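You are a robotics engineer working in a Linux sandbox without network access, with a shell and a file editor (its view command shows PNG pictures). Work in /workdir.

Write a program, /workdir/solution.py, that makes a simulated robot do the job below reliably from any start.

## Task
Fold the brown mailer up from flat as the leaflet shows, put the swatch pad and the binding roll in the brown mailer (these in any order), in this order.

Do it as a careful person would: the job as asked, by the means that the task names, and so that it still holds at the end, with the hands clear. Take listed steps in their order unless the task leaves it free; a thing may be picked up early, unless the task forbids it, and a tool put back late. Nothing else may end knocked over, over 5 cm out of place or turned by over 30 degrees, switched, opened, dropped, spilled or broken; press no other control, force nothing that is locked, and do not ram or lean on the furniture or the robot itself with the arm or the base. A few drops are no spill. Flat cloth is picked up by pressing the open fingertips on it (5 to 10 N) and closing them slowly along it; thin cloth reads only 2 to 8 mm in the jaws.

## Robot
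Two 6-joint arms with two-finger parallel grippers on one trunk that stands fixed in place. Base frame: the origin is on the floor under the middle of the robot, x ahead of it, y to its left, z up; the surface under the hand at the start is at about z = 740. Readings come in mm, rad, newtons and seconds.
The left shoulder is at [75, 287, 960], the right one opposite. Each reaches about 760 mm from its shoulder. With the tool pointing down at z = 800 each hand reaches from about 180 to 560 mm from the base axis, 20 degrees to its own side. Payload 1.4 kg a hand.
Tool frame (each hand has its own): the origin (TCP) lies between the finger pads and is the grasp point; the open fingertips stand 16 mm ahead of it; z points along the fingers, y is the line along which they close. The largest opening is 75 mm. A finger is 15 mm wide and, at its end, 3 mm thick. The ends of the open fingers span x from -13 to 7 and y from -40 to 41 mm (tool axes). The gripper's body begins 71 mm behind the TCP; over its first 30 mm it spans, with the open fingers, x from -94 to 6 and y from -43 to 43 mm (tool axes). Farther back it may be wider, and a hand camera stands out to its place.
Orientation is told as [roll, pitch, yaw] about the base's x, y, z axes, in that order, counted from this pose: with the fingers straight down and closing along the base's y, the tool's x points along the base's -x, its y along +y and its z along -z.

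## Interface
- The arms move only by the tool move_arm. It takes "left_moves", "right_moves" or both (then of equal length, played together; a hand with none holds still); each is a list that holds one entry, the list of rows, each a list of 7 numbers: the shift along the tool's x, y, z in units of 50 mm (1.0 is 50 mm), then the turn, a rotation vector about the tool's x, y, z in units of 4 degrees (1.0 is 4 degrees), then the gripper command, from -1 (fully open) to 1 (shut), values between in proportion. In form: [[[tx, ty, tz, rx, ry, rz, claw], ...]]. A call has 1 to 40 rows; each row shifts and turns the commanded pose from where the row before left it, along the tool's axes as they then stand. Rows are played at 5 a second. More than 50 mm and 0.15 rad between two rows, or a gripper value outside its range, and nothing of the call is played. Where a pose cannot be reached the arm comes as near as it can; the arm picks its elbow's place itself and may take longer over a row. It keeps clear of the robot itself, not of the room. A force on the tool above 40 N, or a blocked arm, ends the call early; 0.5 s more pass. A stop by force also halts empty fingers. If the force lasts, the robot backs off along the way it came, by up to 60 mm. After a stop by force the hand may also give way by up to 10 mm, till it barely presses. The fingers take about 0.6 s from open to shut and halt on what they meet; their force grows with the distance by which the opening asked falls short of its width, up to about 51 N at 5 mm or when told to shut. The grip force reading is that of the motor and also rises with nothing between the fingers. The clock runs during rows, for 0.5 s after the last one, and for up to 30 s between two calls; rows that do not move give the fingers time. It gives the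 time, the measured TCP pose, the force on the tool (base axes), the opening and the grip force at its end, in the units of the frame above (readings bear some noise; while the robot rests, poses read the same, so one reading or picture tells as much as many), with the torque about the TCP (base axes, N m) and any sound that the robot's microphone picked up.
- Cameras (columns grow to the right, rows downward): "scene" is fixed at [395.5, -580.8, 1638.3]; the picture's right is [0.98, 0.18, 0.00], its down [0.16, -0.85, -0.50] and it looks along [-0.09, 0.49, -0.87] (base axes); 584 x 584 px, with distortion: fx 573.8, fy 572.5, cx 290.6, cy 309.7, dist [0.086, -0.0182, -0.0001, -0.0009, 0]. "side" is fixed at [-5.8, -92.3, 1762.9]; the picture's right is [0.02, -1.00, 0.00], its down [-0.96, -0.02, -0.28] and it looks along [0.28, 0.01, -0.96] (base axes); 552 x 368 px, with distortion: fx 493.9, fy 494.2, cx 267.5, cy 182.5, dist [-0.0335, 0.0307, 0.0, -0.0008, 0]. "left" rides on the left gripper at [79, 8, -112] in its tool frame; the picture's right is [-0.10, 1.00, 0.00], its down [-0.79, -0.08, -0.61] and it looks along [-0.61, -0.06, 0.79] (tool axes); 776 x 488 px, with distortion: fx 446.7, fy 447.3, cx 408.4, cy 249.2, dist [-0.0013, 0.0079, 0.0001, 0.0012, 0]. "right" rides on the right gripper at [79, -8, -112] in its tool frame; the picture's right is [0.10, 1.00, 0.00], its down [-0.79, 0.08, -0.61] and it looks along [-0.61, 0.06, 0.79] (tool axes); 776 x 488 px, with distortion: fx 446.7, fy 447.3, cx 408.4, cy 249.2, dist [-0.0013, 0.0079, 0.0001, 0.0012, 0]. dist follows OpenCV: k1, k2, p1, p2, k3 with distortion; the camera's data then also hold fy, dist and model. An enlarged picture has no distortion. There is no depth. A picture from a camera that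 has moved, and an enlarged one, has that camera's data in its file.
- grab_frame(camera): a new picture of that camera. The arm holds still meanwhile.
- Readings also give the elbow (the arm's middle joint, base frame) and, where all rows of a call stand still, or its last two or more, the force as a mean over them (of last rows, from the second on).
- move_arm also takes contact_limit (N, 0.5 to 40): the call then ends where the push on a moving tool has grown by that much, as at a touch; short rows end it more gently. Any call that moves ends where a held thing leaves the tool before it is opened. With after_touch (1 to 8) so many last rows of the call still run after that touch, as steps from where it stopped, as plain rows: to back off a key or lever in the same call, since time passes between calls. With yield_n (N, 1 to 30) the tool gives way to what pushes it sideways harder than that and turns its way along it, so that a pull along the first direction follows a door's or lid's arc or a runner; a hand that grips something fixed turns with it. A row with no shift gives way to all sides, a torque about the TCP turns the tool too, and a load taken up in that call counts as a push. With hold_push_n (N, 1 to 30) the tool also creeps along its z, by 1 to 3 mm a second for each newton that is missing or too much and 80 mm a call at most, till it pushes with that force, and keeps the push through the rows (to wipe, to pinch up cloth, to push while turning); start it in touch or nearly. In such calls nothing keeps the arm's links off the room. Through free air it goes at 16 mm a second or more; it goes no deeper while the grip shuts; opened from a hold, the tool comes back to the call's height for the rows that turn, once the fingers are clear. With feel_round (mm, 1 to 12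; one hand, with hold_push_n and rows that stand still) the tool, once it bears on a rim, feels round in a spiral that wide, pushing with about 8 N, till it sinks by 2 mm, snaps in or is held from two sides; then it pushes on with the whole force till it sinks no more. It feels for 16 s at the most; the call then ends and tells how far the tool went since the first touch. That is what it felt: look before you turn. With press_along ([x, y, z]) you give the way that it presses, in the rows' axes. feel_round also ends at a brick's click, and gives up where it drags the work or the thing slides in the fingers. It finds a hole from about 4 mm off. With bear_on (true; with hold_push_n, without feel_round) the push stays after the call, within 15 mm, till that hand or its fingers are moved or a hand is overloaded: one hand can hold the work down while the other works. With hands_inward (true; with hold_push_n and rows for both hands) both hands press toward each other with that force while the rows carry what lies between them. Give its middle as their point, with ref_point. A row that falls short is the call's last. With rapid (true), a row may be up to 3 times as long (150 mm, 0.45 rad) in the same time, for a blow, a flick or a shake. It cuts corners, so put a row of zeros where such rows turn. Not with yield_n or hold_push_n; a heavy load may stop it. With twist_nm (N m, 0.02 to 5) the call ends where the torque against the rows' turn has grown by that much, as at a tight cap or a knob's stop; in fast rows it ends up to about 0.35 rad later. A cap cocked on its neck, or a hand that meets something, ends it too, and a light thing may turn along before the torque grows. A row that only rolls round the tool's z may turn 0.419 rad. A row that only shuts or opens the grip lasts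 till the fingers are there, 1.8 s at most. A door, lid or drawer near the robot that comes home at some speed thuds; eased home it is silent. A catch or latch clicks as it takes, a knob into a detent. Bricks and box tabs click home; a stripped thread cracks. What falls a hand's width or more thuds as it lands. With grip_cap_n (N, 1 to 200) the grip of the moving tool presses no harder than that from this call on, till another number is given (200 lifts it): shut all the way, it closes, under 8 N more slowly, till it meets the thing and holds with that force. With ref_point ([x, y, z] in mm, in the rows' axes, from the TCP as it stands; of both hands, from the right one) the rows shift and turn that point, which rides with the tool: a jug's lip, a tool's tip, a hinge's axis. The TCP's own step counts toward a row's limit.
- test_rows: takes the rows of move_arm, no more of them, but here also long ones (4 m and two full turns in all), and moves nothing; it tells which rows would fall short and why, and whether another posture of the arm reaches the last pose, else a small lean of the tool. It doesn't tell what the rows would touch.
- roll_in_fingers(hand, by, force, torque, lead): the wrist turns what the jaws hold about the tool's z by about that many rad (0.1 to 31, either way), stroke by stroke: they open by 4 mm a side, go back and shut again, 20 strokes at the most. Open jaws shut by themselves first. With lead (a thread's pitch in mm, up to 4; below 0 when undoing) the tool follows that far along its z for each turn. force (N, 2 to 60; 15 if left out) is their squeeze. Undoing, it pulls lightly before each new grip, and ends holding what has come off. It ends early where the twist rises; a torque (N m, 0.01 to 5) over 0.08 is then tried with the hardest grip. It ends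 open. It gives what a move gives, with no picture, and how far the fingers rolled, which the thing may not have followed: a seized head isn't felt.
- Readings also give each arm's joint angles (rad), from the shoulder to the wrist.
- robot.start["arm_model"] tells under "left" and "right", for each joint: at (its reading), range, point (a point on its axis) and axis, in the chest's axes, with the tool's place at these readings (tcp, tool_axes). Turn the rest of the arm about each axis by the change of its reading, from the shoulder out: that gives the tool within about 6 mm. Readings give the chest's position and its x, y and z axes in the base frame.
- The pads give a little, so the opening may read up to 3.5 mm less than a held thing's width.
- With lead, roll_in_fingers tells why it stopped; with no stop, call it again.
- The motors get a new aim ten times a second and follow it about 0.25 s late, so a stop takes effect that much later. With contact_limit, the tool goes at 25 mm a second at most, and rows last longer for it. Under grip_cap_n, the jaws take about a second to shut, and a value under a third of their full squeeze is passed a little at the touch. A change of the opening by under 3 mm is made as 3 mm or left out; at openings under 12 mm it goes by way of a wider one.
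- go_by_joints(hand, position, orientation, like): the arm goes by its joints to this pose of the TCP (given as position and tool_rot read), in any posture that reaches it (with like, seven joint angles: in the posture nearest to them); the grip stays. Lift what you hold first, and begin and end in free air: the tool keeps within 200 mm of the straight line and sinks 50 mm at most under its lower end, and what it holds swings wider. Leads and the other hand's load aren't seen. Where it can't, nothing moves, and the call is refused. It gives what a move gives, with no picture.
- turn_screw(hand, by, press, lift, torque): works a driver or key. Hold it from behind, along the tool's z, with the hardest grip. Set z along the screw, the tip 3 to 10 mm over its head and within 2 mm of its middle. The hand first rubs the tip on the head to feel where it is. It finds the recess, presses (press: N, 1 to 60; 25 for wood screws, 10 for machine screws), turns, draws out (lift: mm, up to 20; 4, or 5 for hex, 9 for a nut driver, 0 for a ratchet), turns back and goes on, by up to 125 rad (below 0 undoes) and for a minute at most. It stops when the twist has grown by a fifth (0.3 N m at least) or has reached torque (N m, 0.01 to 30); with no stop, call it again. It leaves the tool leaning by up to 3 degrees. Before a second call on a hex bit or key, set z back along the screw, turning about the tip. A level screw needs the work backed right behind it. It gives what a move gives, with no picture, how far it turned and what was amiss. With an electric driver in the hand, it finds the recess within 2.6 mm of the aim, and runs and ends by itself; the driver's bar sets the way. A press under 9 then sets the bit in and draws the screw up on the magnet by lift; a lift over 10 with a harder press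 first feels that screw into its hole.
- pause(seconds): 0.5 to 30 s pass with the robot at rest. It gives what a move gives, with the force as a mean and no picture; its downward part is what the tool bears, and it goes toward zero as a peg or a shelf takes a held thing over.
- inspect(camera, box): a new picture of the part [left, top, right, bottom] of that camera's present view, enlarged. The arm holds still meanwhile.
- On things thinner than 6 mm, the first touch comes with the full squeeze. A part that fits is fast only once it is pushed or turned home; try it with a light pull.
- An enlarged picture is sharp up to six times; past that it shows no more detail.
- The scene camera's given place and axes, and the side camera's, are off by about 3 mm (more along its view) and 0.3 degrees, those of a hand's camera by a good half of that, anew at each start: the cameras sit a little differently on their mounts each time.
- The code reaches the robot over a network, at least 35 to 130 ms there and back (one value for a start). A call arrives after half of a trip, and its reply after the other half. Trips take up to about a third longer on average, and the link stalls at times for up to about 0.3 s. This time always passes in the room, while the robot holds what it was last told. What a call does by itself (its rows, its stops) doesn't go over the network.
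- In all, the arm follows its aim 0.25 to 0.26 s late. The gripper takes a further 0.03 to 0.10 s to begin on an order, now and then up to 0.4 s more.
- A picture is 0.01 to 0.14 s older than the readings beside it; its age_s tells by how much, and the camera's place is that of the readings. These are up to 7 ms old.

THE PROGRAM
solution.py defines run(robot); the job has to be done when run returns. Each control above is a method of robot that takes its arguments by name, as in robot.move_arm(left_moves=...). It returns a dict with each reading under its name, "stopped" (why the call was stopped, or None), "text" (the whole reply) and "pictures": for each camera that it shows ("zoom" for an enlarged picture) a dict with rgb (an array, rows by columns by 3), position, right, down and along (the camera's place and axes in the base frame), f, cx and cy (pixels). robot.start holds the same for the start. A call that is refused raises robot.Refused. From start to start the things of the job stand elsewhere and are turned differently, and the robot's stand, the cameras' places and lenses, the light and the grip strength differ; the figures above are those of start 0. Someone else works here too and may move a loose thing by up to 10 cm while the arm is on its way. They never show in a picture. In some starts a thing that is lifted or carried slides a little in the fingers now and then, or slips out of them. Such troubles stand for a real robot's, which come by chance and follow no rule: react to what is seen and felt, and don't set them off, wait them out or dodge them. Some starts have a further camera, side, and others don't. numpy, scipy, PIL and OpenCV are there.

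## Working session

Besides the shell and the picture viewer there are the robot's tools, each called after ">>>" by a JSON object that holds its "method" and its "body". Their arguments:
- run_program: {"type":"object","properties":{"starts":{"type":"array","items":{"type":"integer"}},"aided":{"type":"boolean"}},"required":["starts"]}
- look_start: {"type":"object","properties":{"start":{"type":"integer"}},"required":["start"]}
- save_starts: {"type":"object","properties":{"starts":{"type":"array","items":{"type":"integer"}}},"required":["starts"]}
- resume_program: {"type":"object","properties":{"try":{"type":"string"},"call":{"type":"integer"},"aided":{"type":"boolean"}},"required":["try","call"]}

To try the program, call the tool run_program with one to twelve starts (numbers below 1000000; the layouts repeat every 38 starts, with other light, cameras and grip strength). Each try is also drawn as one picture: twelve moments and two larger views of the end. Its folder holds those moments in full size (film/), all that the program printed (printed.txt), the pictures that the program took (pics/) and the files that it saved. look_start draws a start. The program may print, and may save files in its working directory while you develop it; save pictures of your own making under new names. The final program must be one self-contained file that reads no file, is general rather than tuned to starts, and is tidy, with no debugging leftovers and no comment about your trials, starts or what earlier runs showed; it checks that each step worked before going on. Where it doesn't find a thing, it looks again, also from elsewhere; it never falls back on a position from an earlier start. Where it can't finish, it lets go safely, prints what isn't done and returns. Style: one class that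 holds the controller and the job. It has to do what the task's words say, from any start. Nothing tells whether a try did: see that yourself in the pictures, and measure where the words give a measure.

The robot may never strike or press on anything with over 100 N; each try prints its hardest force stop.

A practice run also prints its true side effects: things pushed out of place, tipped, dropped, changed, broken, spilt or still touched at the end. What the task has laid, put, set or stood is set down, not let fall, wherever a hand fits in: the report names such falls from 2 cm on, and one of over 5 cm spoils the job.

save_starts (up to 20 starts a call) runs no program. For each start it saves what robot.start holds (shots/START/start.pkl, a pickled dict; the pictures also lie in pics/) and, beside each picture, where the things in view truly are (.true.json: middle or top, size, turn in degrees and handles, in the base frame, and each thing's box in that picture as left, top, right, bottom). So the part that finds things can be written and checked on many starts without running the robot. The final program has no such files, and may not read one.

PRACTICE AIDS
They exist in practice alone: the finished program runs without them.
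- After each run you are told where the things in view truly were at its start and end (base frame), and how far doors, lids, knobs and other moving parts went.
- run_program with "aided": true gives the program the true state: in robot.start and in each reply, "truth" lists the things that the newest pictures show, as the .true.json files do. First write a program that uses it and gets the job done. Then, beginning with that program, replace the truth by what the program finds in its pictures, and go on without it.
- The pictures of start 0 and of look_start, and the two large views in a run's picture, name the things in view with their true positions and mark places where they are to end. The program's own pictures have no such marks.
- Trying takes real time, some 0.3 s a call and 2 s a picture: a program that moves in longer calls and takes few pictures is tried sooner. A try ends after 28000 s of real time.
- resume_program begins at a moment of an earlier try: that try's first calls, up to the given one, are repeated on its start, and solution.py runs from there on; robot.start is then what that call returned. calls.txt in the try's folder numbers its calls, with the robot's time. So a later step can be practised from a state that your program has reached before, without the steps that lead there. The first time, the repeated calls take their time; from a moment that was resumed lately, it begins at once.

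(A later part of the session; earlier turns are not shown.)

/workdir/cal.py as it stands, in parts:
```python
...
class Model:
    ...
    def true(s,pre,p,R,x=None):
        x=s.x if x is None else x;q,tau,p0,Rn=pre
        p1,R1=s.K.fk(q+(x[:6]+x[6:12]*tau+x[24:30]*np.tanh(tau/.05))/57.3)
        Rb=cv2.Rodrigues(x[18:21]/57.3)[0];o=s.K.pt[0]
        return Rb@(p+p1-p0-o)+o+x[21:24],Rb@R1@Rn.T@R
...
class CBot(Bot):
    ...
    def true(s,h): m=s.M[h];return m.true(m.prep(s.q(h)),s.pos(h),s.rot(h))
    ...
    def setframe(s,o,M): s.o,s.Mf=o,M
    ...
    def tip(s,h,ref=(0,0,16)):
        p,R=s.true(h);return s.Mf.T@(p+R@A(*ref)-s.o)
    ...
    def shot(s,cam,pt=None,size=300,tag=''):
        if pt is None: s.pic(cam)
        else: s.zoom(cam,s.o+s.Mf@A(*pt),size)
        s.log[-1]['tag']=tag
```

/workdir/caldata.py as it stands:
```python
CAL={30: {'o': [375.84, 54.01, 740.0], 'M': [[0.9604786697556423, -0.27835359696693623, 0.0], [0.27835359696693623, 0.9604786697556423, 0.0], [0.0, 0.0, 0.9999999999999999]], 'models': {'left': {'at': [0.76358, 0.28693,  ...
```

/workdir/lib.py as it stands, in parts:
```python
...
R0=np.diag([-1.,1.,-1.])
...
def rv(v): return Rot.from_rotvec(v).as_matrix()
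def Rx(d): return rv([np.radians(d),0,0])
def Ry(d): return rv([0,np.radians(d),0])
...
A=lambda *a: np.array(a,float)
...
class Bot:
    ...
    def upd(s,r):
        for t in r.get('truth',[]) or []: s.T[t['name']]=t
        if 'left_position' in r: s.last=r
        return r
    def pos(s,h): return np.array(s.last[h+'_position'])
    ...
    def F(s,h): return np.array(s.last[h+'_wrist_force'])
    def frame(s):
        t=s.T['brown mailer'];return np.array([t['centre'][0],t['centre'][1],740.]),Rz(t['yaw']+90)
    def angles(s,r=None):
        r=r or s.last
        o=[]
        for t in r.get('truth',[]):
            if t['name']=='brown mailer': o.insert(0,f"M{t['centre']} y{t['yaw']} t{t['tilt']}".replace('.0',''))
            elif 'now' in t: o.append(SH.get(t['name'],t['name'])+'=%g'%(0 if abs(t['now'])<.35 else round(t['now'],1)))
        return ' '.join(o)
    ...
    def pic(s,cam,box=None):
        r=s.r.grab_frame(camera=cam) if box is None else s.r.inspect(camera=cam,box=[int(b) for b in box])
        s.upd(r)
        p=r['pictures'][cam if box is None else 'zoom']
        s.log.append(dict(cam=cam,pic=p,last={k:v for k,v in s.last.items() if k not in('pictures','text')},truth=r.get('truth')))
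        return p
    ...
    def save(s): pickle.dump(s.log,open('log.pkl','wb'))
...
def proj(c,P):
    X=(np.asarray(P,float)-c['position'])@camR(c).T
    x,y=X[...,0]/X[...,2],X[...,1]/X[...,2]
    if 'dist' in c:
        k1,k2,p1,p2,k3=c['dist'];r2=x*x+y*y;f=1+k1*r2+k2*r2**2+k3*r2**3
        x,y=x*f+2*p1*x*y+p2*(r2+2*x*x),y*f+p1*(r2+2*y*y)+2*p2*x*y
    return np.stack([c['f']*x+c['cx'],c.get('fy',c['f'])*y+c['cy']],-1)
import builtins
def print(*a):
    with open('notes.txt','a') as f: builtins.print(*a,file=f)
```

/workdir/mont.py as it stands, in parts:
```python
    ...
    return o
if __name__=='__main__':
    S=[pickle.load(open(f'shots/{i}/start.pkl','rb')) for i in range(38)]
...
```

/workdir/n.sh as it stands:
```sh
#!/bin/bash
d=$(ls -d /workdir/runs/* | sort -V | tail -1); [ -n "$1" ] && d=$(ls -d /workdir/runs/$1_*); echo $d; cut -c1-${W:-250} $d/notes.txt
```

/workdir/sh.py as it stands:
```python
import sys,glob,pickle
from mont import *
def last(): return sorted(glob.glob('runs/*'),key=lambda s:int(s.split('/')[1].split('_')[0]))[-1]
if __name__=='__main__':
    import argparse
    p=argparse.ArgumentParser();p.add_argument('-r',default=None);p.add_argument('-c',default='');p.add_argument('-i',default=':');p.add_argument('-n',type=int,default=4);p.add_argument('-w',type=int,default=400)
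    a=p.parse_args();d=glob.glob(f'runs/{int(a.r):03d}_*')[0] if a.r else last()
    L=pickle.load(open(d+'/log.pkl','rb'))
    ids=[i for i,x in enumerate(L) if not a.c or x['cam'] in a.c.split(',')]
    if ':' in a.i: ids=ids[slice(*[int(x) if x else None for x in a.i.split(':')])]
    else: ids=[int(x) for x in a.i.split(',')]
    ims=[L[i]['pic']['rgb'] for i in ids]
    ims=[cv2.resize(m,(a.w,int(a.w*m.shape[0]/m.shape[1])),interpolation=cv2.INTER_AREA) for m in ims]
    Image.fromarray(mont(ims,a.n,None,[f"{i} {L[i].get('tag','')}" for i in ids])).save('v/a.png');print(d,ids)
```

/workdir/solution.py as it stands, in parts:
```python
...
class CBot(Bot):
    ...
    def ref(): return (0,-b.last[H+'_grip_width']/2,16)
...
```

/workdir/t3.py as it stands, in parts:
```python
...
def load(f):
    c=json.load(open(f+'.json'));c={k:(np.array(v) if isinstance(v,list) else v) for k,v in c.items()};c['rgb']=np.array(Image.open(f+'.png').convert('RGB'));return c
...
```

```bash
cd /workdir; cat mont.py; cat > top.py <<'E'
import pickle,json,sys,numpy as np,cv2
from PIL import Image
exec(open('lib.py').read().split('import builtins')[0])
def rect(c,x0=50,x1=950,y0=-650,y1=600,s=3.0,z=740):
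    X,Y=np.meshgrid(np.arange(x1,x0,-s),np.arange(y1,y0,-s),indexing='ij')
    uv=proj(c,np.stack([X,Y,np.full_like(X,z)],-1)).astype(np.float32)
    return cv2.remap(c['rgb'],uv[...,0],uv[...,1],cv2.INTER_LINEAR)
if __name__=='__main__':
    ims=[]
    for k in map(int,sys.argv[1:]):
        s=pickle.load(open(f'shots/{k}/start.pkl','rb'))
        im=rect(s['pictures']['side'])
        for x in range(100,950,100): cv2.line(im,(0,int((950-x)/3)),(8,int((950-x)/3)),(255,255,0));cv2.putText(im,str(x),(10,int((950-x)/3)+4),0,.3,(255,255,0))
        for y in range(-600,600,200): cv2.line(im,(int((600-y)/3),0),(int((600-y)/3),300 if y==0 else 8),(255,255,0))
        cv2.putText(im,str(k),(380,20),0,.6,(255,0,0),2)
        ims.append(im)
    n=4;ims+=[ims[0]*0]*(-len(ims)%n)
    Image.fromarray(np.vstack([np.hstack(ims[i:i+n]) for i in range(0,len(ims),n)])).save('v/a.png')
E
python3 top.py 0 1 2 3 4 5 6 7 8 9 10 11 12 13 14 15
python3 - <<'E'
import json,glob
for k in range(38):
    T={}
    for f in glob.glob(f'/workdir/shots/{k}/pics/*.true.json'):
        d=json.load(open(f));d=d if isinstance(d,list) else d.get('things',d)
        for t in d:T[t['name']]=t
    g=lambda n:(T[n].get('centre')[:2],T[n].get('yaw')) if n in T else None
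    m=g('brown mailer');print(k,'M',m[0],m[1]+90,'pad',g('swatch pad'),'roll',g('binding roll')[0] if g('binding roll') else None,'tray',g('tray'),[n for n in T if not n.startswith(('brown','swatch','binding','tray','goal'))])
E
```

```text
import pickle,numpy as np,cv2,sys
from PIL import Image,ImageDraw
def mont(ims,cols,sz=None,labels=None):
    if sz: ims=[cv2.resize(i,sz,interpolation=cv2.INTER_AREA) for i in ims]
    h=max(i.shape[0] for i in ims);w=max(i.shape[1] for i in ims)
    rows=(len(ims)+cols-1)//cols
    o=np.zeros((rows*h,cols*w,3),np.uint8)
    for k,i in enumerate(ims):
        r,c=divmod(k,cols);o[r*h:r*h+i.shape[0],c*w:c*w+i.shape[1]]=i
        if labels: cv2.putText(o,str(labels[k]),(c*w+5,r*h+18),0,0.6,(255,0,0),2)
    return o
if __name__=='__main__':
    S=[pickle.load(open(f'shots/{i}/start.pkl','rb')) for i in range(38)]
    for j in range(0,38,12):
        ids=list(range(j,min(38,j+12)))
        Image.fromarray(mont([S[i]['pictures']['scene']['rgb'] for i in ids],4,(480,480),ids)).save(f'v/scene{j}.png')
    for i,s in enumerate(S):
        print(i,list(s['pictures']),s['pictures']['scene']['position'],s['pictures']['scene']['rgb'].shape,s['pictures']['left']['rgb'].shape,s['chest position'],s['left_position'],s['right_position'])
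0 M [264.0, 113.0] -7.0 pad ([365.0, -191.0], 107.0) roll [259.0, -192.0] tray ([289.0, -385.0], -90.0) []
1 M [464.0, 191.0] 23.0 pad ([602.0, -92.0], 32.0) roll [468.0, -134.0] tray ([489.0, -335.0], -90.0) ['cloth', 'green tag']
2 M [390.0, 191.0] -22.0 pad ([408.0, -158.0], 127.0) roll [303.0, -205.0] tray ([389.0, -385.0], -90.0) ['green tag']
3 M [420.0, 154.0] 12.0 pad ([478.0, -136.0], 47.0) roll [319.0, -153.0] tray ([439.0, -335.0], -90.0) []
4 M [436.0, 159.0] 5.0 pad ([369.0, -126.0], 169.0) roll [261.0, -79.0] tray ([389.0, -335.0], -90.0) ['green tag', 'cloth', 'red tag']
5 M [385.0, 141.0] 4.0 pad ([573.0, -130.0], -44.0) roll [434.0, -136.0] tray None []
6 M [307.0, 126.0] 6.0 pad ([514.0, -92.0], 66.0) roll [327.0, -151.0] tray ([389.0, -335.0], -90.0) ['green tag', 'cloth']
7 M [434.0, 243.0] 45.0 pad ([412.0, -35.0], -41.0) roll [292.0, -22.0] tray ([389.0, -235.0], -90.0) ['cloth', 'green tag']
8 M [382.0, 163.0] -20.0 pad ([409.0, -99.0], -134.0) roll [238.0, -174.0] tray None []
9 M [453.0, 128.0] 35.0 pad ([482.0, -185.0], -57.0) roll [350.0, -105.0] tray ([389.0, -385.0], -90.0) []
10 M [393.0, 134.0] -6.0 pad ([577.0, -110.0], -12.0) roll [474.0, -136.0] tray None []
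11 M [285.0, 270.0] -3.0 pad ([414.0, 10.0], 32.0) roll [278.0, -19.0] tray ([339.0, -235.0], -90.0) ['green tag', 'cloth', 'red tag']
12 M [407.0, 208.0] -9.0 pad ([334.0, -90.0], -18.0) roll [503.0, -10.0] tray ([389.0, -285.0], -90.0) ['cloth', 'green tag']
13 M [398.0, 75.0] -13.0 pad ([533.0, -195.0], 109.0) roll [318.0, -220.0] tray None []
14 M [280.0, 227.0] 10.0 pad ([390.0, -61.0], 25.0) roll [257.0, -72.0] tray None []
15 M [401.0, 201.0] -27.0 pad ([448.0, -61.0], 120.0) roll [345.0, -84.0] tray ([389.0, -335.0], -90.0) []
16 M [325.0, 179.0] -7.0 pad ([448.0, -40.0], 0.0) roll [338.0, -111.0] tray ([389.0, -285.0], -90.0) ['cloth']
17 M [307.0, 242.0] -8.0 pad ([428.0, 17.0], 171.0) roll [340.0, -98.0] tray ([389.0, -285.0], -90.0) []
18 M [275.0, 106.0] -2.0 pad ([390.0, -148.0], -125.0) roll [200.0, -192.0] tray None []
19 M [344.0, 91.0] 23.0 pad ([493.0, -185.0], 88.0) roll [295.0, -209.0] tray ([389.0, -385.0], -90.0) []
20 M [426.0, 260.0] 20.0 pad ([574.0, -34.0], 54.0) roll [428.0, -23.0] tray ([489.0, -235.0], -90.0) ['cloth']
21 M [375.0, 282.0] 25.0 pad ([553.0, -21.0], -98.0) roll [444.0, -37.0] tray ([439.0, -235.0], -90.0) []
22 M [412.0, 184.0] 6.0 pad ([564.0, -143.0], 28.0) roll [433.0, -139.0] tray ([489.0, -335.0], -90.0) ['cloth', 'green tag']
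23 M [436.0, 136.0] -20.0 pad ([355.0, -170.0], -24.0) roll [480.0, -109.0] tray ([389.0, -385.0], -90.0) ['green tag']
24 M [385.0, 244.0] -18.0 pad ([462.0, -73.0], -173.0) roll [313.0, -58.0] tray ([439.0, -285.0], -90.0) ['green tag', 'cloth', 'red tag']
25 M [410.0, 125.0] 12.0 pad ([557.0, -105.0], 164.0) roll [386.0, -208.0] tray None []
26 M [389.0, 250.0] -12.0 pad ([423.0, -47.0], -12.0) roll [305.0, -24.0] tray ([339.0, -285.0], -90.0) ['green tag']
27 M [285.0, 271.0] 21.0 pad ([368.0, -37.0], -30.0) roll [224.0, 48.0] tray None []
28 M [342.0, 189.0] 25.0 pad ([400.0, -65.0], 21.0) roll [240.0, -64.0] tray ([289.0, -335.0], -90.0) ['green tag']
29 M [265.0, 85.0] -13.0 pad ([379.0, -179.0], 152.0) roll [239.0, -208.0] tray None []
30 M [376.0, 54.0] 16.0 pad ([343.0, -251.0], 157.0) roll [516.0, -200.0] tray ([389.0, -435.0], -90.0) []
31 M [422.0, -22.0] 20.0 pad ([375.0, -246.0], -159.0) roll [254.0, -223.0] tray ([389.0, -435.0], -90.0) ['door lever']
32 M [431.0, 223.0] 8.0 pad ([384.0, -93.0], -40.0) roll [534.0, -68.0] tray ([439.0, -285.0], -90.0) ['cloth', 'green tag', 'red tag', 'keeper bar']
33 M [336.0, 229.0] 26.0 pad ([467.0, -79.0], -155.0) roll [314.0, -44.0] tray ([389.0, -285.0], -90.0) ['green tag']
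34 M [424.0, 209.0] 36.0 pad ([333.0, -49.0], -80.0) roll [424.0, -36.0] tray ([439.0, -335.0], -90.0) ['green tag', 'cloth']
35 M [397.0, 164.0] -20.0 pad ([499.0, -118.0], -173.0) roll [378.0, -111.0] tray ([389.0, -335.0], -90.0) []
36 M [214.0, 140.0] 11.0 pad ([375.0, -80.0], -64.0) roll [256.0, -136.0] tray ([289.0, -385.0], -90.0) ['green tag']
37 M [415.0, 170.0] 19.0 pad ([465.0, -104.0], 13.0) roll [300.0, -123.0] tray ([339.0, -335.0], -90.0) ['green tag']
```

View /workdir/v/a.png

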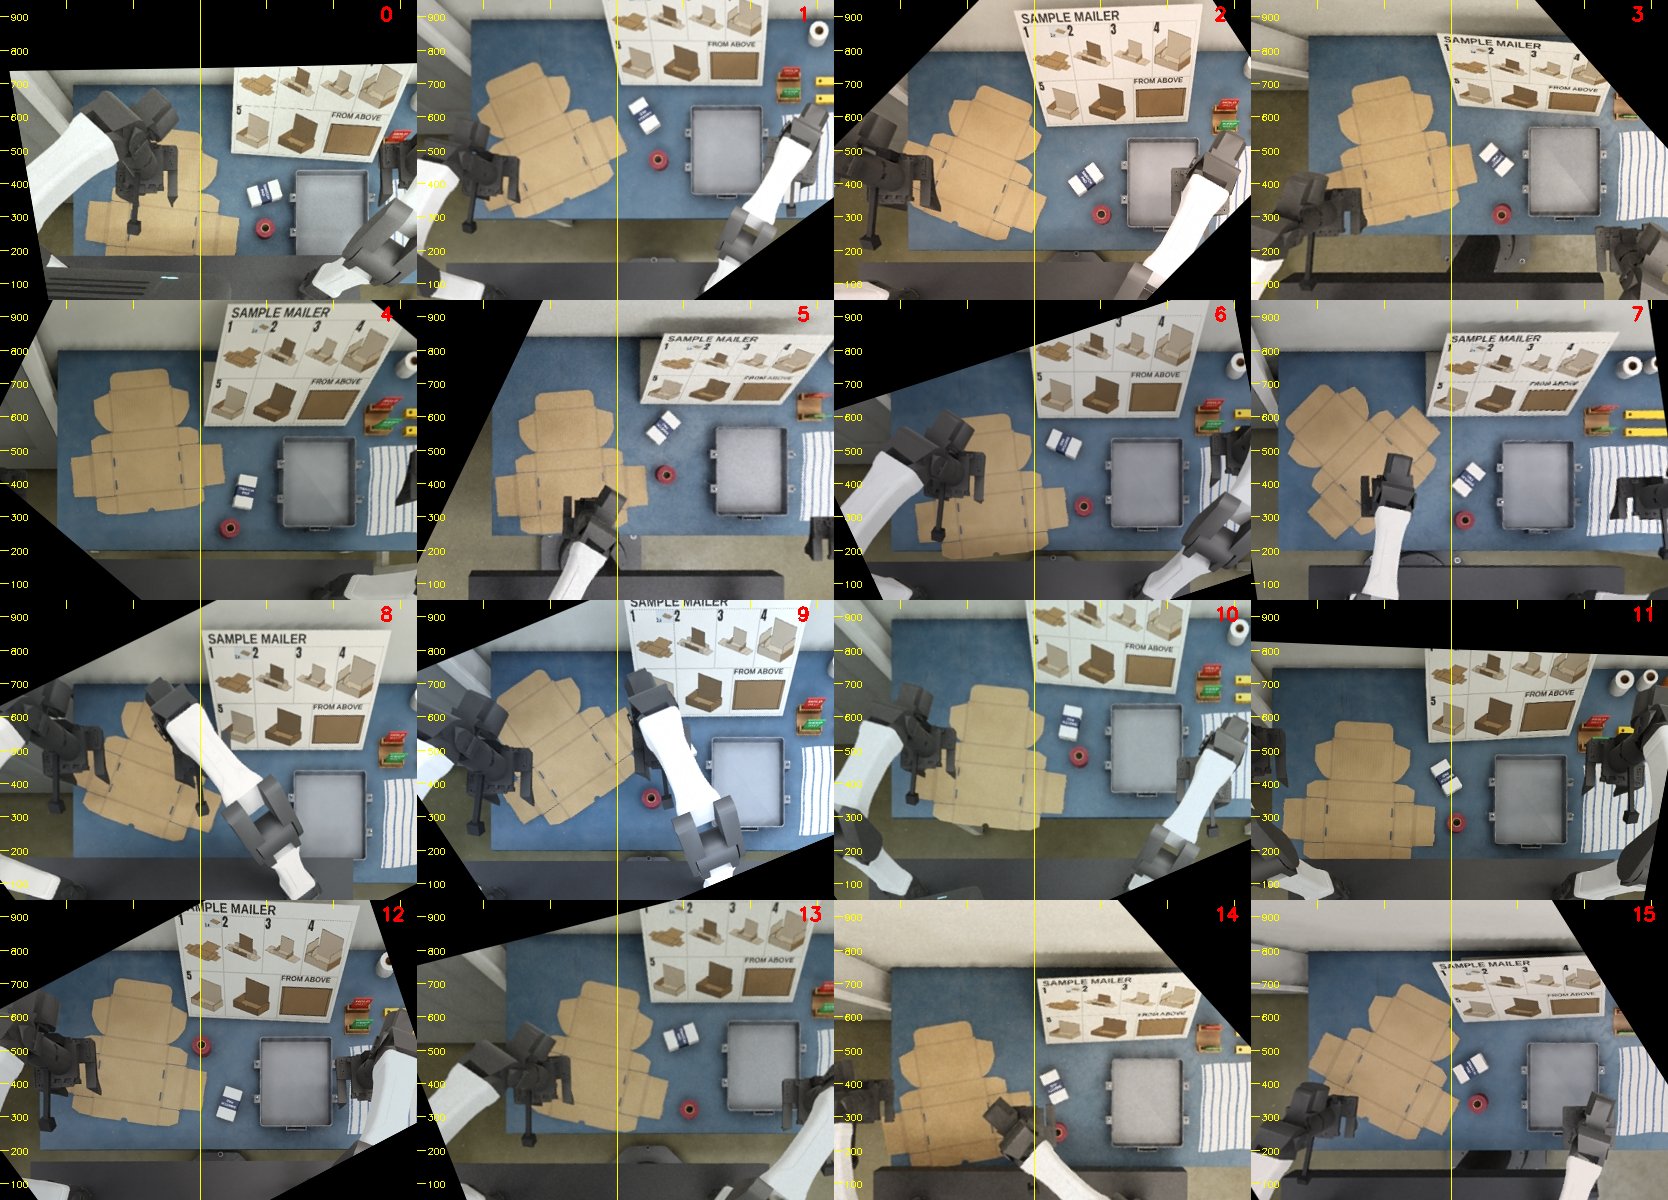

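```bash
cd /workdir; cat > dev.py <<'E'
import glob,os
Z=A(0,0,1.)
class Dev(CBot):
    def __init__(s,robot,k):
        c=CAL[k];super().__init__(robot,{h:c[h] for h in('left','right')},c['models']);s.states={}
        if robot.start['clock']>0:
            for f in sorted(glob.glob('/workdir/runs/*/state.pkl'))[::-1]:
                d=pickle.load(open(f,'rb'));key=min(d,key=lambda t:abs(t-robot.start['clock'])) if d else -9
                if abs(key-robot.start['clock'])<3 and np.linalg.norm(d[key][0]-s.pos('left'))+np.linalg.norm(d[key][1]-s.pos('right'))<6:
                    s.p,s.R,s.g,s.t,T=d[key][2:];T.update(s.T);s.T=T;s.states={t:x for t,x in d.items() if t<=key};print('resumed',f,key);break
            else: print('NO STATE')
        s.fr()
    def fr(s): s.setframe(*s.frame())
    def mv(s,*a,**k):
        r=super().mv(*a,**k);s.states[s.last['clock']]=(s.pos('left'),s.pos('right'),dict(s.p),dict(s.R),dict(s.g),dict(s.t),dict(s.T));pickle.dump(s.states,open('state.pkl','wb'))
        if r['stopped']=='short': s.save();raise SystemExit
        return r
    def ang(s,n): return s.T['brown mailer '+n]['now']
    def w(s,h): return s.last[h+'_grip_width']
    def rp(s,tag,hands=('left','right'),ref=(0,0,16)):
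        o=f"[{s.last['clock']:.0f}] {tag}: "
        for h in hands: o+=f"{h[0]}{s.tip(h,ref)} F{s.Mf.T@s.F(h)} g{s.w(h):.0f} f{s.last[h+'_finger_force']:.0f} | "
        a=s.angles().split(' ');print(o+' '.join(x for x in a if not x.endswith(('=0','=-0','t0')) and not ('=' in x and abs(float(x.split('=')[1]))<1)))
def ori(y,roll=0,n=None,lean=0):
    """tool down, closing along y; rolled so that n rises; leaned about tool y (positive: body to the camera's side)"""
    y=A(*y);R=np.array([np.cross(y,-Z),y,-Z]).T@Ry(-lean)
    return R if n is None else rv(np.radians(roll)*np.cross(A(*n),Z))@R
def squeeze(b,h,P,n,sg,rolls,cap=9,depth=9,lean=0,land=True,tilt=-1.3):
    y=sg*A(*n);ref=lambda g=None:(0,-sg*(b.w(h) if g is None else g)/2,16);pt=lambda z:(P[0],P[1],z);O=lambda a:ori(y,a,n,lean)
    def rp(t): b.rp(t+' m%.2f'%(b.Mf.T@A(*b.last[h+'_moment'])@np.cross(A(*n),Z)),[h],ref())
    if land:
        b.mv([{h:(pt(70),O(tilt),75,ref(75))},{h:(pt(12),None,75,ref(75))},{h:(pt(2.8-depth),None,75,ref(75)),'v':4}],v=30);rp('down')
    b.mv({h:(pt(2.8-depth),None,0,ref())},grip_cap_n=cap);rp('shut')
    for a in rolls:
        b.mv({h:(pt(2.8-depth-a*.15),O(a),0,ref()),'n':3});rp(f'roll{a}')
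        if b.w(h)<25: return False
    return True
E
cat > e.py <<'E'
def run(robot):
    b=Dev(robot,30);h='left';n=(-1,0,0);sg=-1;P=(-52,45);y=(1,0,0)
    try:
        if not squeeze(b,h,P,n,sg,(2,6,15,25,36)): return b.save()
        b.shot('left');ref=lambda g:(0,g/2,16)
        b.mv([{h:((*P,-10),None,75,ref(75)),'n':3},{h:((*P,-7),ori(y,2,n),75,ref(75))}]);b.rp('back',[h],ref(75));b.shot('left')
        squeeze(b,h,P,n,sg,(10,20,30,36),land=False);b.shot('left')
        b.mv([{h:((*P,-10),None,65,ref(65)),'n':3},{h:((*P,-7),ori(y,0,n),65,ref(65))}]);b.rp('back',[h],ref(65));b.shot('left')
        for g in (45,35,25,15):
            b.mv({h:((*P,-7),None,g,ref(g)),'n':3},grip_cap_n=15);b.rp(f'g{g}',[h],ref(b.w(h)))
        b.mv({h:((-64,P[1],3),None,0,ref(0)),'n':4},grip_cap_n=40);b.rp('pinch',[h]);b.shot('left')
        for a in (10,20,26):
            b.mv({h:((-64,P[1],2),ori(y,a,n),0,ref(0))});b.rp(f'over{a}',[h])
        b.mv({h:((-64,P[1],4),ori(y,0,n),0,ref(0))});b.rp('upright',[h])
        b.mv({h:((-64,P[1],6),None,40,ref(0)),'n':3},grip_cap_n=200);b.rp('open',[h])
        b.mv({h:((-64,P[1],110),None,40,ref(0))});b.rp('up',[h]);b.shot('left')
        b.upd(robot.pause(seconds=10));b.rp('wait',[h])
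    except SystemExit: pass
    b.save()
E
echo 'cat lib.py vis.py cal.py caldata.py dev.py e.py > solution.py' > b.sh; sh b.sh
```

```text
(no output)
```

>>> {"method": "run_program", "body": {"starts": [30], "aided": true}}

```text
start 30: the program ran to its end; ended at 17 s after 7 calls; force stops 0; side effects: mailer is still touched; picture: runs/018_start30/film.png
truly, at the start (base frame, mm): brown mailer middle [376.0, 54.0, 741.0], turned -74.0 degrees; swatch pad middle [343.0, -251.0, 752.0], turned 157.0 degrees; brown mailer inside top [379.0, 55.0, 743.0], turned -74.0 degrees; binding roll middle [516.0, -200.0, 756.0], turned 172.0 degrees; brown mailer front wall middle [287.0, 28.0, 741.0], turned to 0.0 degrees (shut 90.0, open 0.0); brown mailer right front ear middle [323.0, -95.0, 741.0], turned to -0.0 degrees (shut 90.0, open 0.0); brown mailer right inner wall middle [430.0, -135.0, 741.0], turned to 0.0 degrees (shut 90.0, open 0.0); brown mailer right wall top middle [422.0, -104.0, 741.0], turned to 0.0 degrees (shut 90.0, open 0.0); brown mailer left front ear middle [252.0, 152.0, 741.0], turned to -0.0 degrees (shut 90.0, open 0.0); brown mailer right outer wall middle [413.0, -73.0, 741.0], turned to 0.0 degrees (shut 90.0, open 0.0); brown mailer left outer wall middle [339.0, 181.0, 741.0], turned to 0.0 degrees (shut 90.0, open 0.0); brown mailer left wall top middle [330.0, 212.0, 741.0], turned to 0.0 degrees (shut 90.0, open 0.0); brown mailer left inner wall middle [321.0, 243.0, 741.0], turned to 0.0 degrees (shut 90.0, open 0.0); brown mailer back wall middle [465.0, 80.0, 741.0], turned to -0.0 degrees (shut 90.0, open 0.0); tray middle [389.0, -435.0, 767.0], turned -90.0 degrees; brown mailer right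 back ear middle [500.0, -44.0, 741.0], turned to 0.0 degrees (shut 90.0, open 0.0)
truly, at the end (base frame, mm): brown mailer middle [366.0, 52.0, 741.0], turned -74.0 degrees; swatch pad middle [343.0, -251.0, 752.0], turned 157.0 degrees; brown mailer inside top [370.0, 54.0, 743.0], turned -74.0 degrees; binding roll middle [516.0, -200.0, 756.0], turned 172.0 degrees; brown mailer front wall middle [277.0, 26.0, 743.0], turned to 2.3 degrees (shut 90.0, open 0.0); brown mailer left front ear middle [242.0, 149.0, 743.0], turned to 0.0 degrees (shut 90.0, open 0.0); brown mailer left outer wall middle [328.0, 179.0, 742.0], turned to 0.0 degrees (shut 90.0, open 0.0); brown mailer left wall top middle [319.0, 210.0, 742.0], turned to -0.0 degrees (shut 90.0, open 0.0); brown mailer back wall middle [455.0, 79.0, 742.0], turned to -0.0 degrees (shut 90.0, open 0.0); brown mailer left inner wall middle [310.0, 241.0, 742.0], turned to -0.0 degrees (shut 90.0, open 0.0); brown mailer left back ear middle [418.0, 202.0, 742.0], turned to 0.0 degrees (shut 90.0, open 0.0); brown mailer right front ear middle [315.0, -97.0, 743.0], turned to 0.0 degrees (shut 90.0, open 0.0); brown mailer right outer wall middle [404.0, -75.0, 742.0], turned to 0.0 degrees (shut 90.0, open 0.0); brown mailer right wall top middle [413.0, -106.0, 742.0], turned to -0.0 degrees (shut 90.0, open 0.0); brown mailer right back ear middle [490.0, -45.0, 742.0], turned to -0.0 degrees (shut 90.0, open 0.0); brown mailer right inner wall middle [422.0, -136.0, 742.0], turned to -0.0 degrees (shut 90.0, open 0.0)
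truly, parts that move: brown mailer front wall turns from 90 (shut) to 0 (open) degrees: 0 at the start, 0 to 9.4 on the way, 2.3 at the end; brown mailer right front ear turns from 90 (shut) to 0 (open) degrees: -0 at the start, -0 to -0 on the way, 0 at the end; brown mailer right inner wall turns from 90 (shut) to 0 (open) degrees: 0 at the start, 0 to 0 on the way, -0 at the end; brown mailer right wall top turns from 90 (shut) to 0 (open) degrees: 0 at the start, 0 to 0 on the way, -0 at the end; brown mailer left front ear turns from 90 (shut) to 0 (open) degrees: -0 at the start, -0 to -0 on the way, 0 at the end; brown mailer right outer wall turns from 90 (shut) to 0 (open) degrees: 0 at the start, 0 to 0 on the way, 0 at the end; brown mailer left outer wall turns from 90 (shut) to 0 (open) degrees: 0 at the start, 0 to 0.1 on the way, 0 at the end; brown mailer left wall top turns from 90 (shut) to 0 (open) degrees: 0 at the start, 0 to 0 on the way, -0 at the end
```

```bash
cd /workdir; W=300 ./n.sh; python3 sh.py -n 3 -w 500
```

```text
/workdir/runs/018_start30
[4] down m-0.59: l[-52.1  45.6   0.4] F[-3.1 -0.2 15.3] g75 f0 | M[376, 54, 741] y-74
[10] shut m-0.43: l[-53.9  45.9   0.3] F[-2.8 -2.2 17.2] g69 f10 | M[375, 54, 741] y-74
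[11] roll2 m-0.73: l[-53.3  46.4   0.1] F[-5.3 -0.8 18.3] g69 f10 | M[375, 54, 741] y-74 F=4.4
[12] roll6 m-0.80: l[-53.1  46.3   0.5] F[-1.8 -2.3 16.7] g69 f9 | M[375, 54, 741] y-74 F=9.4
[14] roll15 m-0.45: l[-56.3  45.6   1. ] F[ 3.1 -3.4 16.5] g54 f0 | M[373, 53, 741] y-74 F=2.2
[16] roll25 m-0.26: l[-61.8  45.6   1.9] F[ 0.6 -0.4 11.5] g34 f0 | M[370, 53, 741] y-74 F=2.3
[17] roll36 m-0.07: l[-66.7  46.    2.5] F[-0.3  0.3  8.5] g15 f0 | M[366, 52, 741] y-74 F=2.3Traceback (most recent call last):
  File "/workdir/sh.py", line 14, in <module>
    Image.fromarray(mont(ims,a.n,None,[f"{i} {L[i].get('tag','')}" for i in ids])).save('v/a.png');print(d,ids)
                    ~~~~^^^^^^^^^^^^^^^^^^^^^^^^^^^^^^^^^^^^^^^^^^^^^^^^^^^^^^^^^
  File "/workdir/mont.py", line 5, in mont
    h=max(i.shape[0] for i in ims);w=max(i.shape[1] for i in ims)
ValueError: max() iterable argument is empty
```

```bash
cd /workdir; sed -i 's/(2,6,15,25,36))/(2,6,10,15,20,28,36),cap=20,depth=15,tilt=-0.5)/; s/land=False)/land=False,cap=20,depth=15)/; s/(\*P,-10)/(*P,-14)/g; s/(\*P,-7)/(*P,-11)/g; s/grip_cap_n=15/grip_cap_n=20/' e.py; sh b.sh; cat runs/018*/calls.txt
```

```text
1 4.5 s move_arm
2 10.1 s move_arm
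3 11.3 s move_arm
4 12.5 s move_arm
5 14.4 s move_arm
6 15.6 s move_arm
7 16.8 s move_arm
```

>>> {"method": "run_program", "body": {"starts": [30], "aided": true}}

```text
start 30: the program ran to its end; ended at 20 s after 9 calls; force stops 0; side effects: mailer is still touched; mailer front is still touched; picture: runs/019_start30/film.png
truly, at the start (base frame, mm): brown mailer middle [376.0, 54.0, 741.0], turned -74.0 degrees; swatch pad middle [343.0, -251.0, 752.0], turned 157.0 degrees; brown mailer inside top [379.0, 55.0, 743.0], turned -74.0 degrees; binding roll middle [516.0, -200.0, 756.0], turned 172.0 degrees; brown mailer front wall middle [287.0, 28.0, 741.0], turned to 0.0 degrees (shut 90.0, open 0.0); brown mailer right front ear middle [323.0, -95.0, 741.0], turned to -0.0 degrees (shut 90.0, open 0.0); brown mailer right inner wall middle [430.0, -135.0, 741.0], turned to 0.0 degrees (shut 90.0, open 0.0); brown mailer right wall top middle [422.0, -104.0, 741.0], turned to 0.0 degrees (shut 90.0, open 0.0); brown mailer left front ear middle [252.0, 152.0, 741.0], turned to -0.0 degrees (shut 90.0, open 0.0); brown mailer right outer wall middle [413.0, -73.0, 741.0], turned to 0.0 degrees (shut 90.0, open 0.0); brown mailer left outer wall middle [339.0, 181.0, 741.0], turned to 0.0 degrees (shut 90.0, open 0.0); brown mailer left wall top middle [330.0, 212.0, 741.0], turned to 0.0 degrees (shut 90.0, open 0.0); brown mailer left inner wall middle [321.0, 243.0, 741.0], turned to 0.0 degrees (shut 90.0, open 0.0); brown mailer back wall middle [465.0, 80.0, 741.0], turned to -0.0 degrees (shut 90.0, open 0.0); tray middle [389.0, -435.0, 767.0], turned -90.0 degrees; brown mailer right back ear middle [500.0, -44.0, 741.0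], turned to 0.0 degrees (shut 90.0, open 0.0)
truly, at the end (base frame, mm): brown mailer middle [367.0, 54.0, 742.0], turned -74.0 degrees; swatch pad middle [343.0, -251.0, 752.0], turned 157.0 degrees; brown mailer inside top [371.0, 55.0, 743.0], turned -74.0 degrees; binding roll middle [516.0, -200.0, 756.0], turned 172.0 degrees; brown mailer front wall middle [278.0, 27.0, 744.0], turned to 5.6 degrees (shut 90.0, open 0.0); brown mailer left front ear middle [243.0, 151.0, 744.0], turned to 0.0 degrees (shut 90.0, open 0.0); brown mailer left outer wall middle [330.0, 181.0, 742.0], turned to 0.1 degrees (shut 90.0, open 0.0); brown mailer left wall top middle [320.0, 212.0, 742.0], turned to -0.0 degrees (shut 90.0, open 0.0); brown mailer left inner wall middle [311.0, 242.0, 742.0], turned to -0.0 degrees (shut 90.0, open 0.0); brown mailer back wall middle [456.0, 80.0, 742.0], turned to -0.1 degrees (shut 90.0, open 0.0); brown mailer left back ear middle [419.0, 203.0, 742.0], turned to 0.0 degrees (shut 90.0, open 0.0); brown mailer right front ear middle [316.0, -96.0, 744.0], turned to 0.0 degrees (shut 90.0, open 0.0); brown mailer right outer wall middle [405.0, -74.0, 742.0], turned to 0.1 degrees (shut 90.0, open 0.0); brown mailer right wall top middle [414.0, -105.0, 742.0], turned to -0.0 degrees (shut 90.0, open 0.0); brown mailer right back ear middle [491.0, -44.0, 742.0], turned to -0.0 degrees (shut 90.0, open 0.0); brown mailer right inner wall middle [423.0, -135.0, 742.0], turned to -0.0 degrees (shut 90.0, open 0.0)
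truly, parts that move: brown mailer front wall turns from 90 (shut) to 0 (open) degrees: 0 at the start, 0 to 24.5 on the way, 5.6 at the end; brown mailer right front ear turns from 90 (shut) to 0 (open) degrees: -0 at the start, -0 to -0 on the way, 0 at the end; brown mailer right inner wall turns from 90 (shut) to 0 (open) degrees: 0 at the start, 0 to 0 on the way, -0 at the end; brown mailer right wall top turns from 90 (shut) to 0 (open) degrees: 0 at the start, 0 to 0 on the way, -0 at the end; brown mailer left front ear turns from 90 (shut) to 0 (open) degrees: -0 at the start, -0 to -0 on the way, 0 at the end; brown mailer right outer wall turns from 90 (shut) to 0 (open) degrees: 0 at the start, 0 to 0.1 on the way, 0.1 at the end; brown mailer left outer wall turns from 90 (shut) to 0 (open) degrees: 0 at the start, 0 to 0.1 on the way, 0.1 at the end; brown mailer left wall top turns from 90 (shut) to 0 (open) degrees: 0 at the start, 0 to 0 on the way, -0 at the end
```

```bash
cd /workdir; W=300 ./n.sh; python3 sh.py -n 3 -w 500
```

```text
/workdir/runs/019_start30
[5] down m-1.08: l[-52.5  47.7  -1.4] F[-6.1 -2.4 27.4] g74 f0 | M[376, 54, 741] y-74
[11] shut m-1.00: l[-53.4  48.4  -1.5] F[-6.2 -2.7 28.1] g70 f16 | M[375, 54, 741] y-74
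[12] roll2 m-1.03: l[-53.3  48.9  -1.7] F[-6.1 -2.2 29.1] g69 f16 | M[375, 54, 741] y-74 F=3.8
[13] roll6 m-1.06: l[-53.2  48.9  -1.5] F[-2.5 -3.  27.6] g69 f16 | M[375, 54, 741] y-74 F=8.7
[14] roll10 m-1.13: l[-53.5  48.7  -1.4] F[-1.6 -3.1 28.3] g69 f16 | M[375, 54, 741] y-74 F=14
[15] roll15 m-1.22: l[-53.6  48.4  -1.4] F[-1.9 -2.9 27.1] g68 f16 | M[375, 54, 741] y-74 F=20.3
[17] roll20 m-0.85: l[-63.7  49.4  -0.6] F[ 0.6 -2.3 24.5] g58 f8 | M[375, 54, 741] y-74 F=24.5
[19] roll28 m-0.25: l[-72.   48.1   0.7] F[ 3.5 -3.4 15.7] g36 f0 | M[370, 55, 742] y-74 F=5.2
[20] roll36 m0.00: l[-73.6  49.7   1.5] F[-2.8  0.4  8.1] g15 f0 | M[367, 54, 742] y-74 F=5.6Traceback (most recent call last):
  File "/workdir/sh.py", line 14, in <module>
    Image.fromarray(mont(ims,a.n,None,[f"{i} {L[i].get('tag','')}" for i in ids])).save('v/a.png');print(d,ids)
                    ~~~~^^^^^^^^^^^^^^^^^^^^^^^^^^^^^^^^^^^^^^^^^^^^^^^^^^^^^^^^^
  File "/workdir/mont.py", line 5, in mont
    h=max(i.shape[0] for i in ims);w=max(i.shape[1] for i in ims)
ValueError: max() iterable argument is empty
```

```bash
cd /workdir; cat > e.py <<'E'
def run(robot):
    b=Dev(robot,30);D=[]
    for h,P in (('left',(-10,50)),('right',(0,-60))):
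        b.mv([{h:((*P,150),R0,0)},{h:((*P,15),None,0)}],v=35)
        for d,R in [((0,0,8),R0),((0,0,-3),R0),((0,0,-10),R0),((12,0,-10),R0),((-12,0,-10),R0),((0,12,-10),R0),((0,-12,-10),R0),((0,0,-10),Rx(4)@R0),((0,0,-10),Rx(-4)@R0),((0,0,-10),Ry(4)@R0),((0,0,-10),Ry(-4)@R0),((0,0,-10),R0),((20,0,-6),R0),((30,0,-6),R0),((40,0,-6),R0),((40,0,-1),R0),((0,0,-1),R0),((0,0,20),R0)]:
            b.mv({h:(A(*P,0)+d,R,0),'n':2},v=5);b.rp(str(d),[h]);D.append((h,b.p[h],b.R[h],{k:v for k,v in b.last.items() if k.startswith(h)}))
        b.mv([{h:((*P,150),R0,0)},{h:((0,P[1]*5,150),R0,0)}],v=35);b.fr()
    pickle.dump(D,open('D.pkl','wb'));b.save()
E
sh b.sh
```

```text
(no output)
```

>>> {"method": "run_program", "body": {"starts": [30], "aided": true}}

```text
start 30: the program ran to its end; ended at 57 s after 40 calls; force stops 0; side effects: none; picture: runs/020_start30/film.png
truly, at the start (base frame, mm): brown mailer middle [376.0, 54.0, 741.0], turned -74.0 degrees; swatch pad middle [343.0, -251.0, 752.0], turned 157.0 degrees; brown mailer inside top [379.0, 55.0, 743.0], turned -74.0 degrees; binding roll middle [516.0, -200.0, 756.0], turned 172.0 degrees; brown mailer front wall middle [287.0, 28.0, 741.0], turned to 0.0 degrees (shut 90.0, open 0.0); brown mailer right front ear middle [323.0, -95.0, 741.0], turned to -0.0 degrees (shut 90.0, open 0.0); brown mailer right inner wall middle [430.0, -135.0, 741.0], turned to 0.0 degrees (shut 90.0, open 0.0); brown mailer right wall top middle [422.0, -104.0, 741.0], turned to 0.0 degrees (shut 90.0, open 0.0); brown mailer left front ear middle [252.0, 152.0, 741.0], turned to -0.0 degrees (shut 90.0, open 0.0); brown mailer right outer wall middle [413.0, -73.0, 741.0], turned to 0.0 degrees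 (shut 90.0, open 0.0); brown mailer left outer wall middle [339.0, 181.0, 741.0], turned to 0.0 degrees (shut 90.0, open 0.0); brown mailer left wall top middle [330.0, 212.0, 741.0], turned to 0.0 degrees (shut 90.0, open 0.0); brown mailer left inner wall middle [321.0, 243.0, 741.0], turned to 0.0 degrees (shut 90.0, open 0.0); brown mailer back wall middle [465.0, 80.0, 741.0], turned to -0.0 degrees (shut 90.0, open 0.0); tray middle [389.0, -435.0, 767.0], turned -90.0 degrees; brown mailer right back ear middle [500.0, -44.0, 741.0], turned to 0.0 degrees (shut 90.0, open 0.0)
truly, at the end (base frame, mm): brown mailer middle [385.0, 55.0, 741.0], turned -74.0 degrees; swatch pad middle [343.0, -251.0, 752.0], turned 157.0 degrees; brown mailer inside top [389.0, 57.0, 743.0], turned -74.0 degrees; binding roll middle [516.0, -200.0, 756.0], turned 172.0 degrees; brown mailer left inner wall middle [330.0, 244.0, 742.0], turned to -0.0 degrees (shut 90.0, open 0.0); brown mailer left wall top middle [339.0, 214.0, 742.0], turned to 0.0 degrees (shut 90.0, open 0.0); brown mailer right inner wall middle [441.0, -133.0, 742.0], turned to 0.0 degrees (shut 90.0, open 0.0); brown mailer left outer wall middle [348.0, 183.0, 742.0], turned to 0.0 degrees (shut 90.0, open 0.0); brown mailer right wall top middle [432.0, -103.0, 742.0], turned to 0.0 degrees (shut 90.0, open 0.0); brown mailer left front ear middle [261.0, 153.0, 742.0], turned to 0.0 degrees (shut 90.0, open 0.0); brown mailer left back ear middle [437.0, 205.0, 742.0], turned to 0.0 degrees (shut 90.0, open 0.0); brown mailer right outer wall middle [423.0, -72.0, 742.0], turned to 0.0 degrees (shut 90.0, open 0.0); leaflet middle [680.0, -316.0, 873.0], turned -95.0 degrees; brown mailer right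 front ear middle [334.0, -94.0, 742.0], turned to 0.0 degrees (shut 90.0, open 0.0); brown mailer right back ear middle [510.0, -42.0, 742.0], turned to 0.1 degrees (shut 90.0, open 0.0); tray middle [389.0, -435.0, 767.0], turned -90.0 degrees
truly, parts that move: brown mailer front wall turns from 90 (shut) to 0 (open) degrees: 0 at the start, 0 to 0.1 on the way, 0.1 at the end; brown mailer right front ear turns from 90 (shut) to 0 (open) degrees: -0 at the start, -0 to -0 on the way, 0 at the end; brown mailer right inner wall turns from 90 (shut) to 0 (open) degrees: 0 at the start, 0 to 0 on the way, 0 at the end; brown mailer right wall top turns from 90 (shut) to 0 (open) degrees: 0 at the start, 0 to 0 on the way, 0 at the end; brown mailer left front ear turns from 90 (shut) to 0 (open) degrees: -0 at the start, -0 to -0 on the way, 0 at the end; brown mailer right outer wall turns from 90 (shut) to 0 (open) degrees: 0 at the start, 0 to 0.1 on the way, 0 at the end; brown mailer left outer wall turns from 90 (shut) to 0 (open) degrees: 0 at the start, 0 to 0 on the way, 0 at the end; brown mailer left wall top turns from 90 (shut) to 0 (open) degrees: 0 at the start, 0 to 0 on the way, 0 at the end
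```

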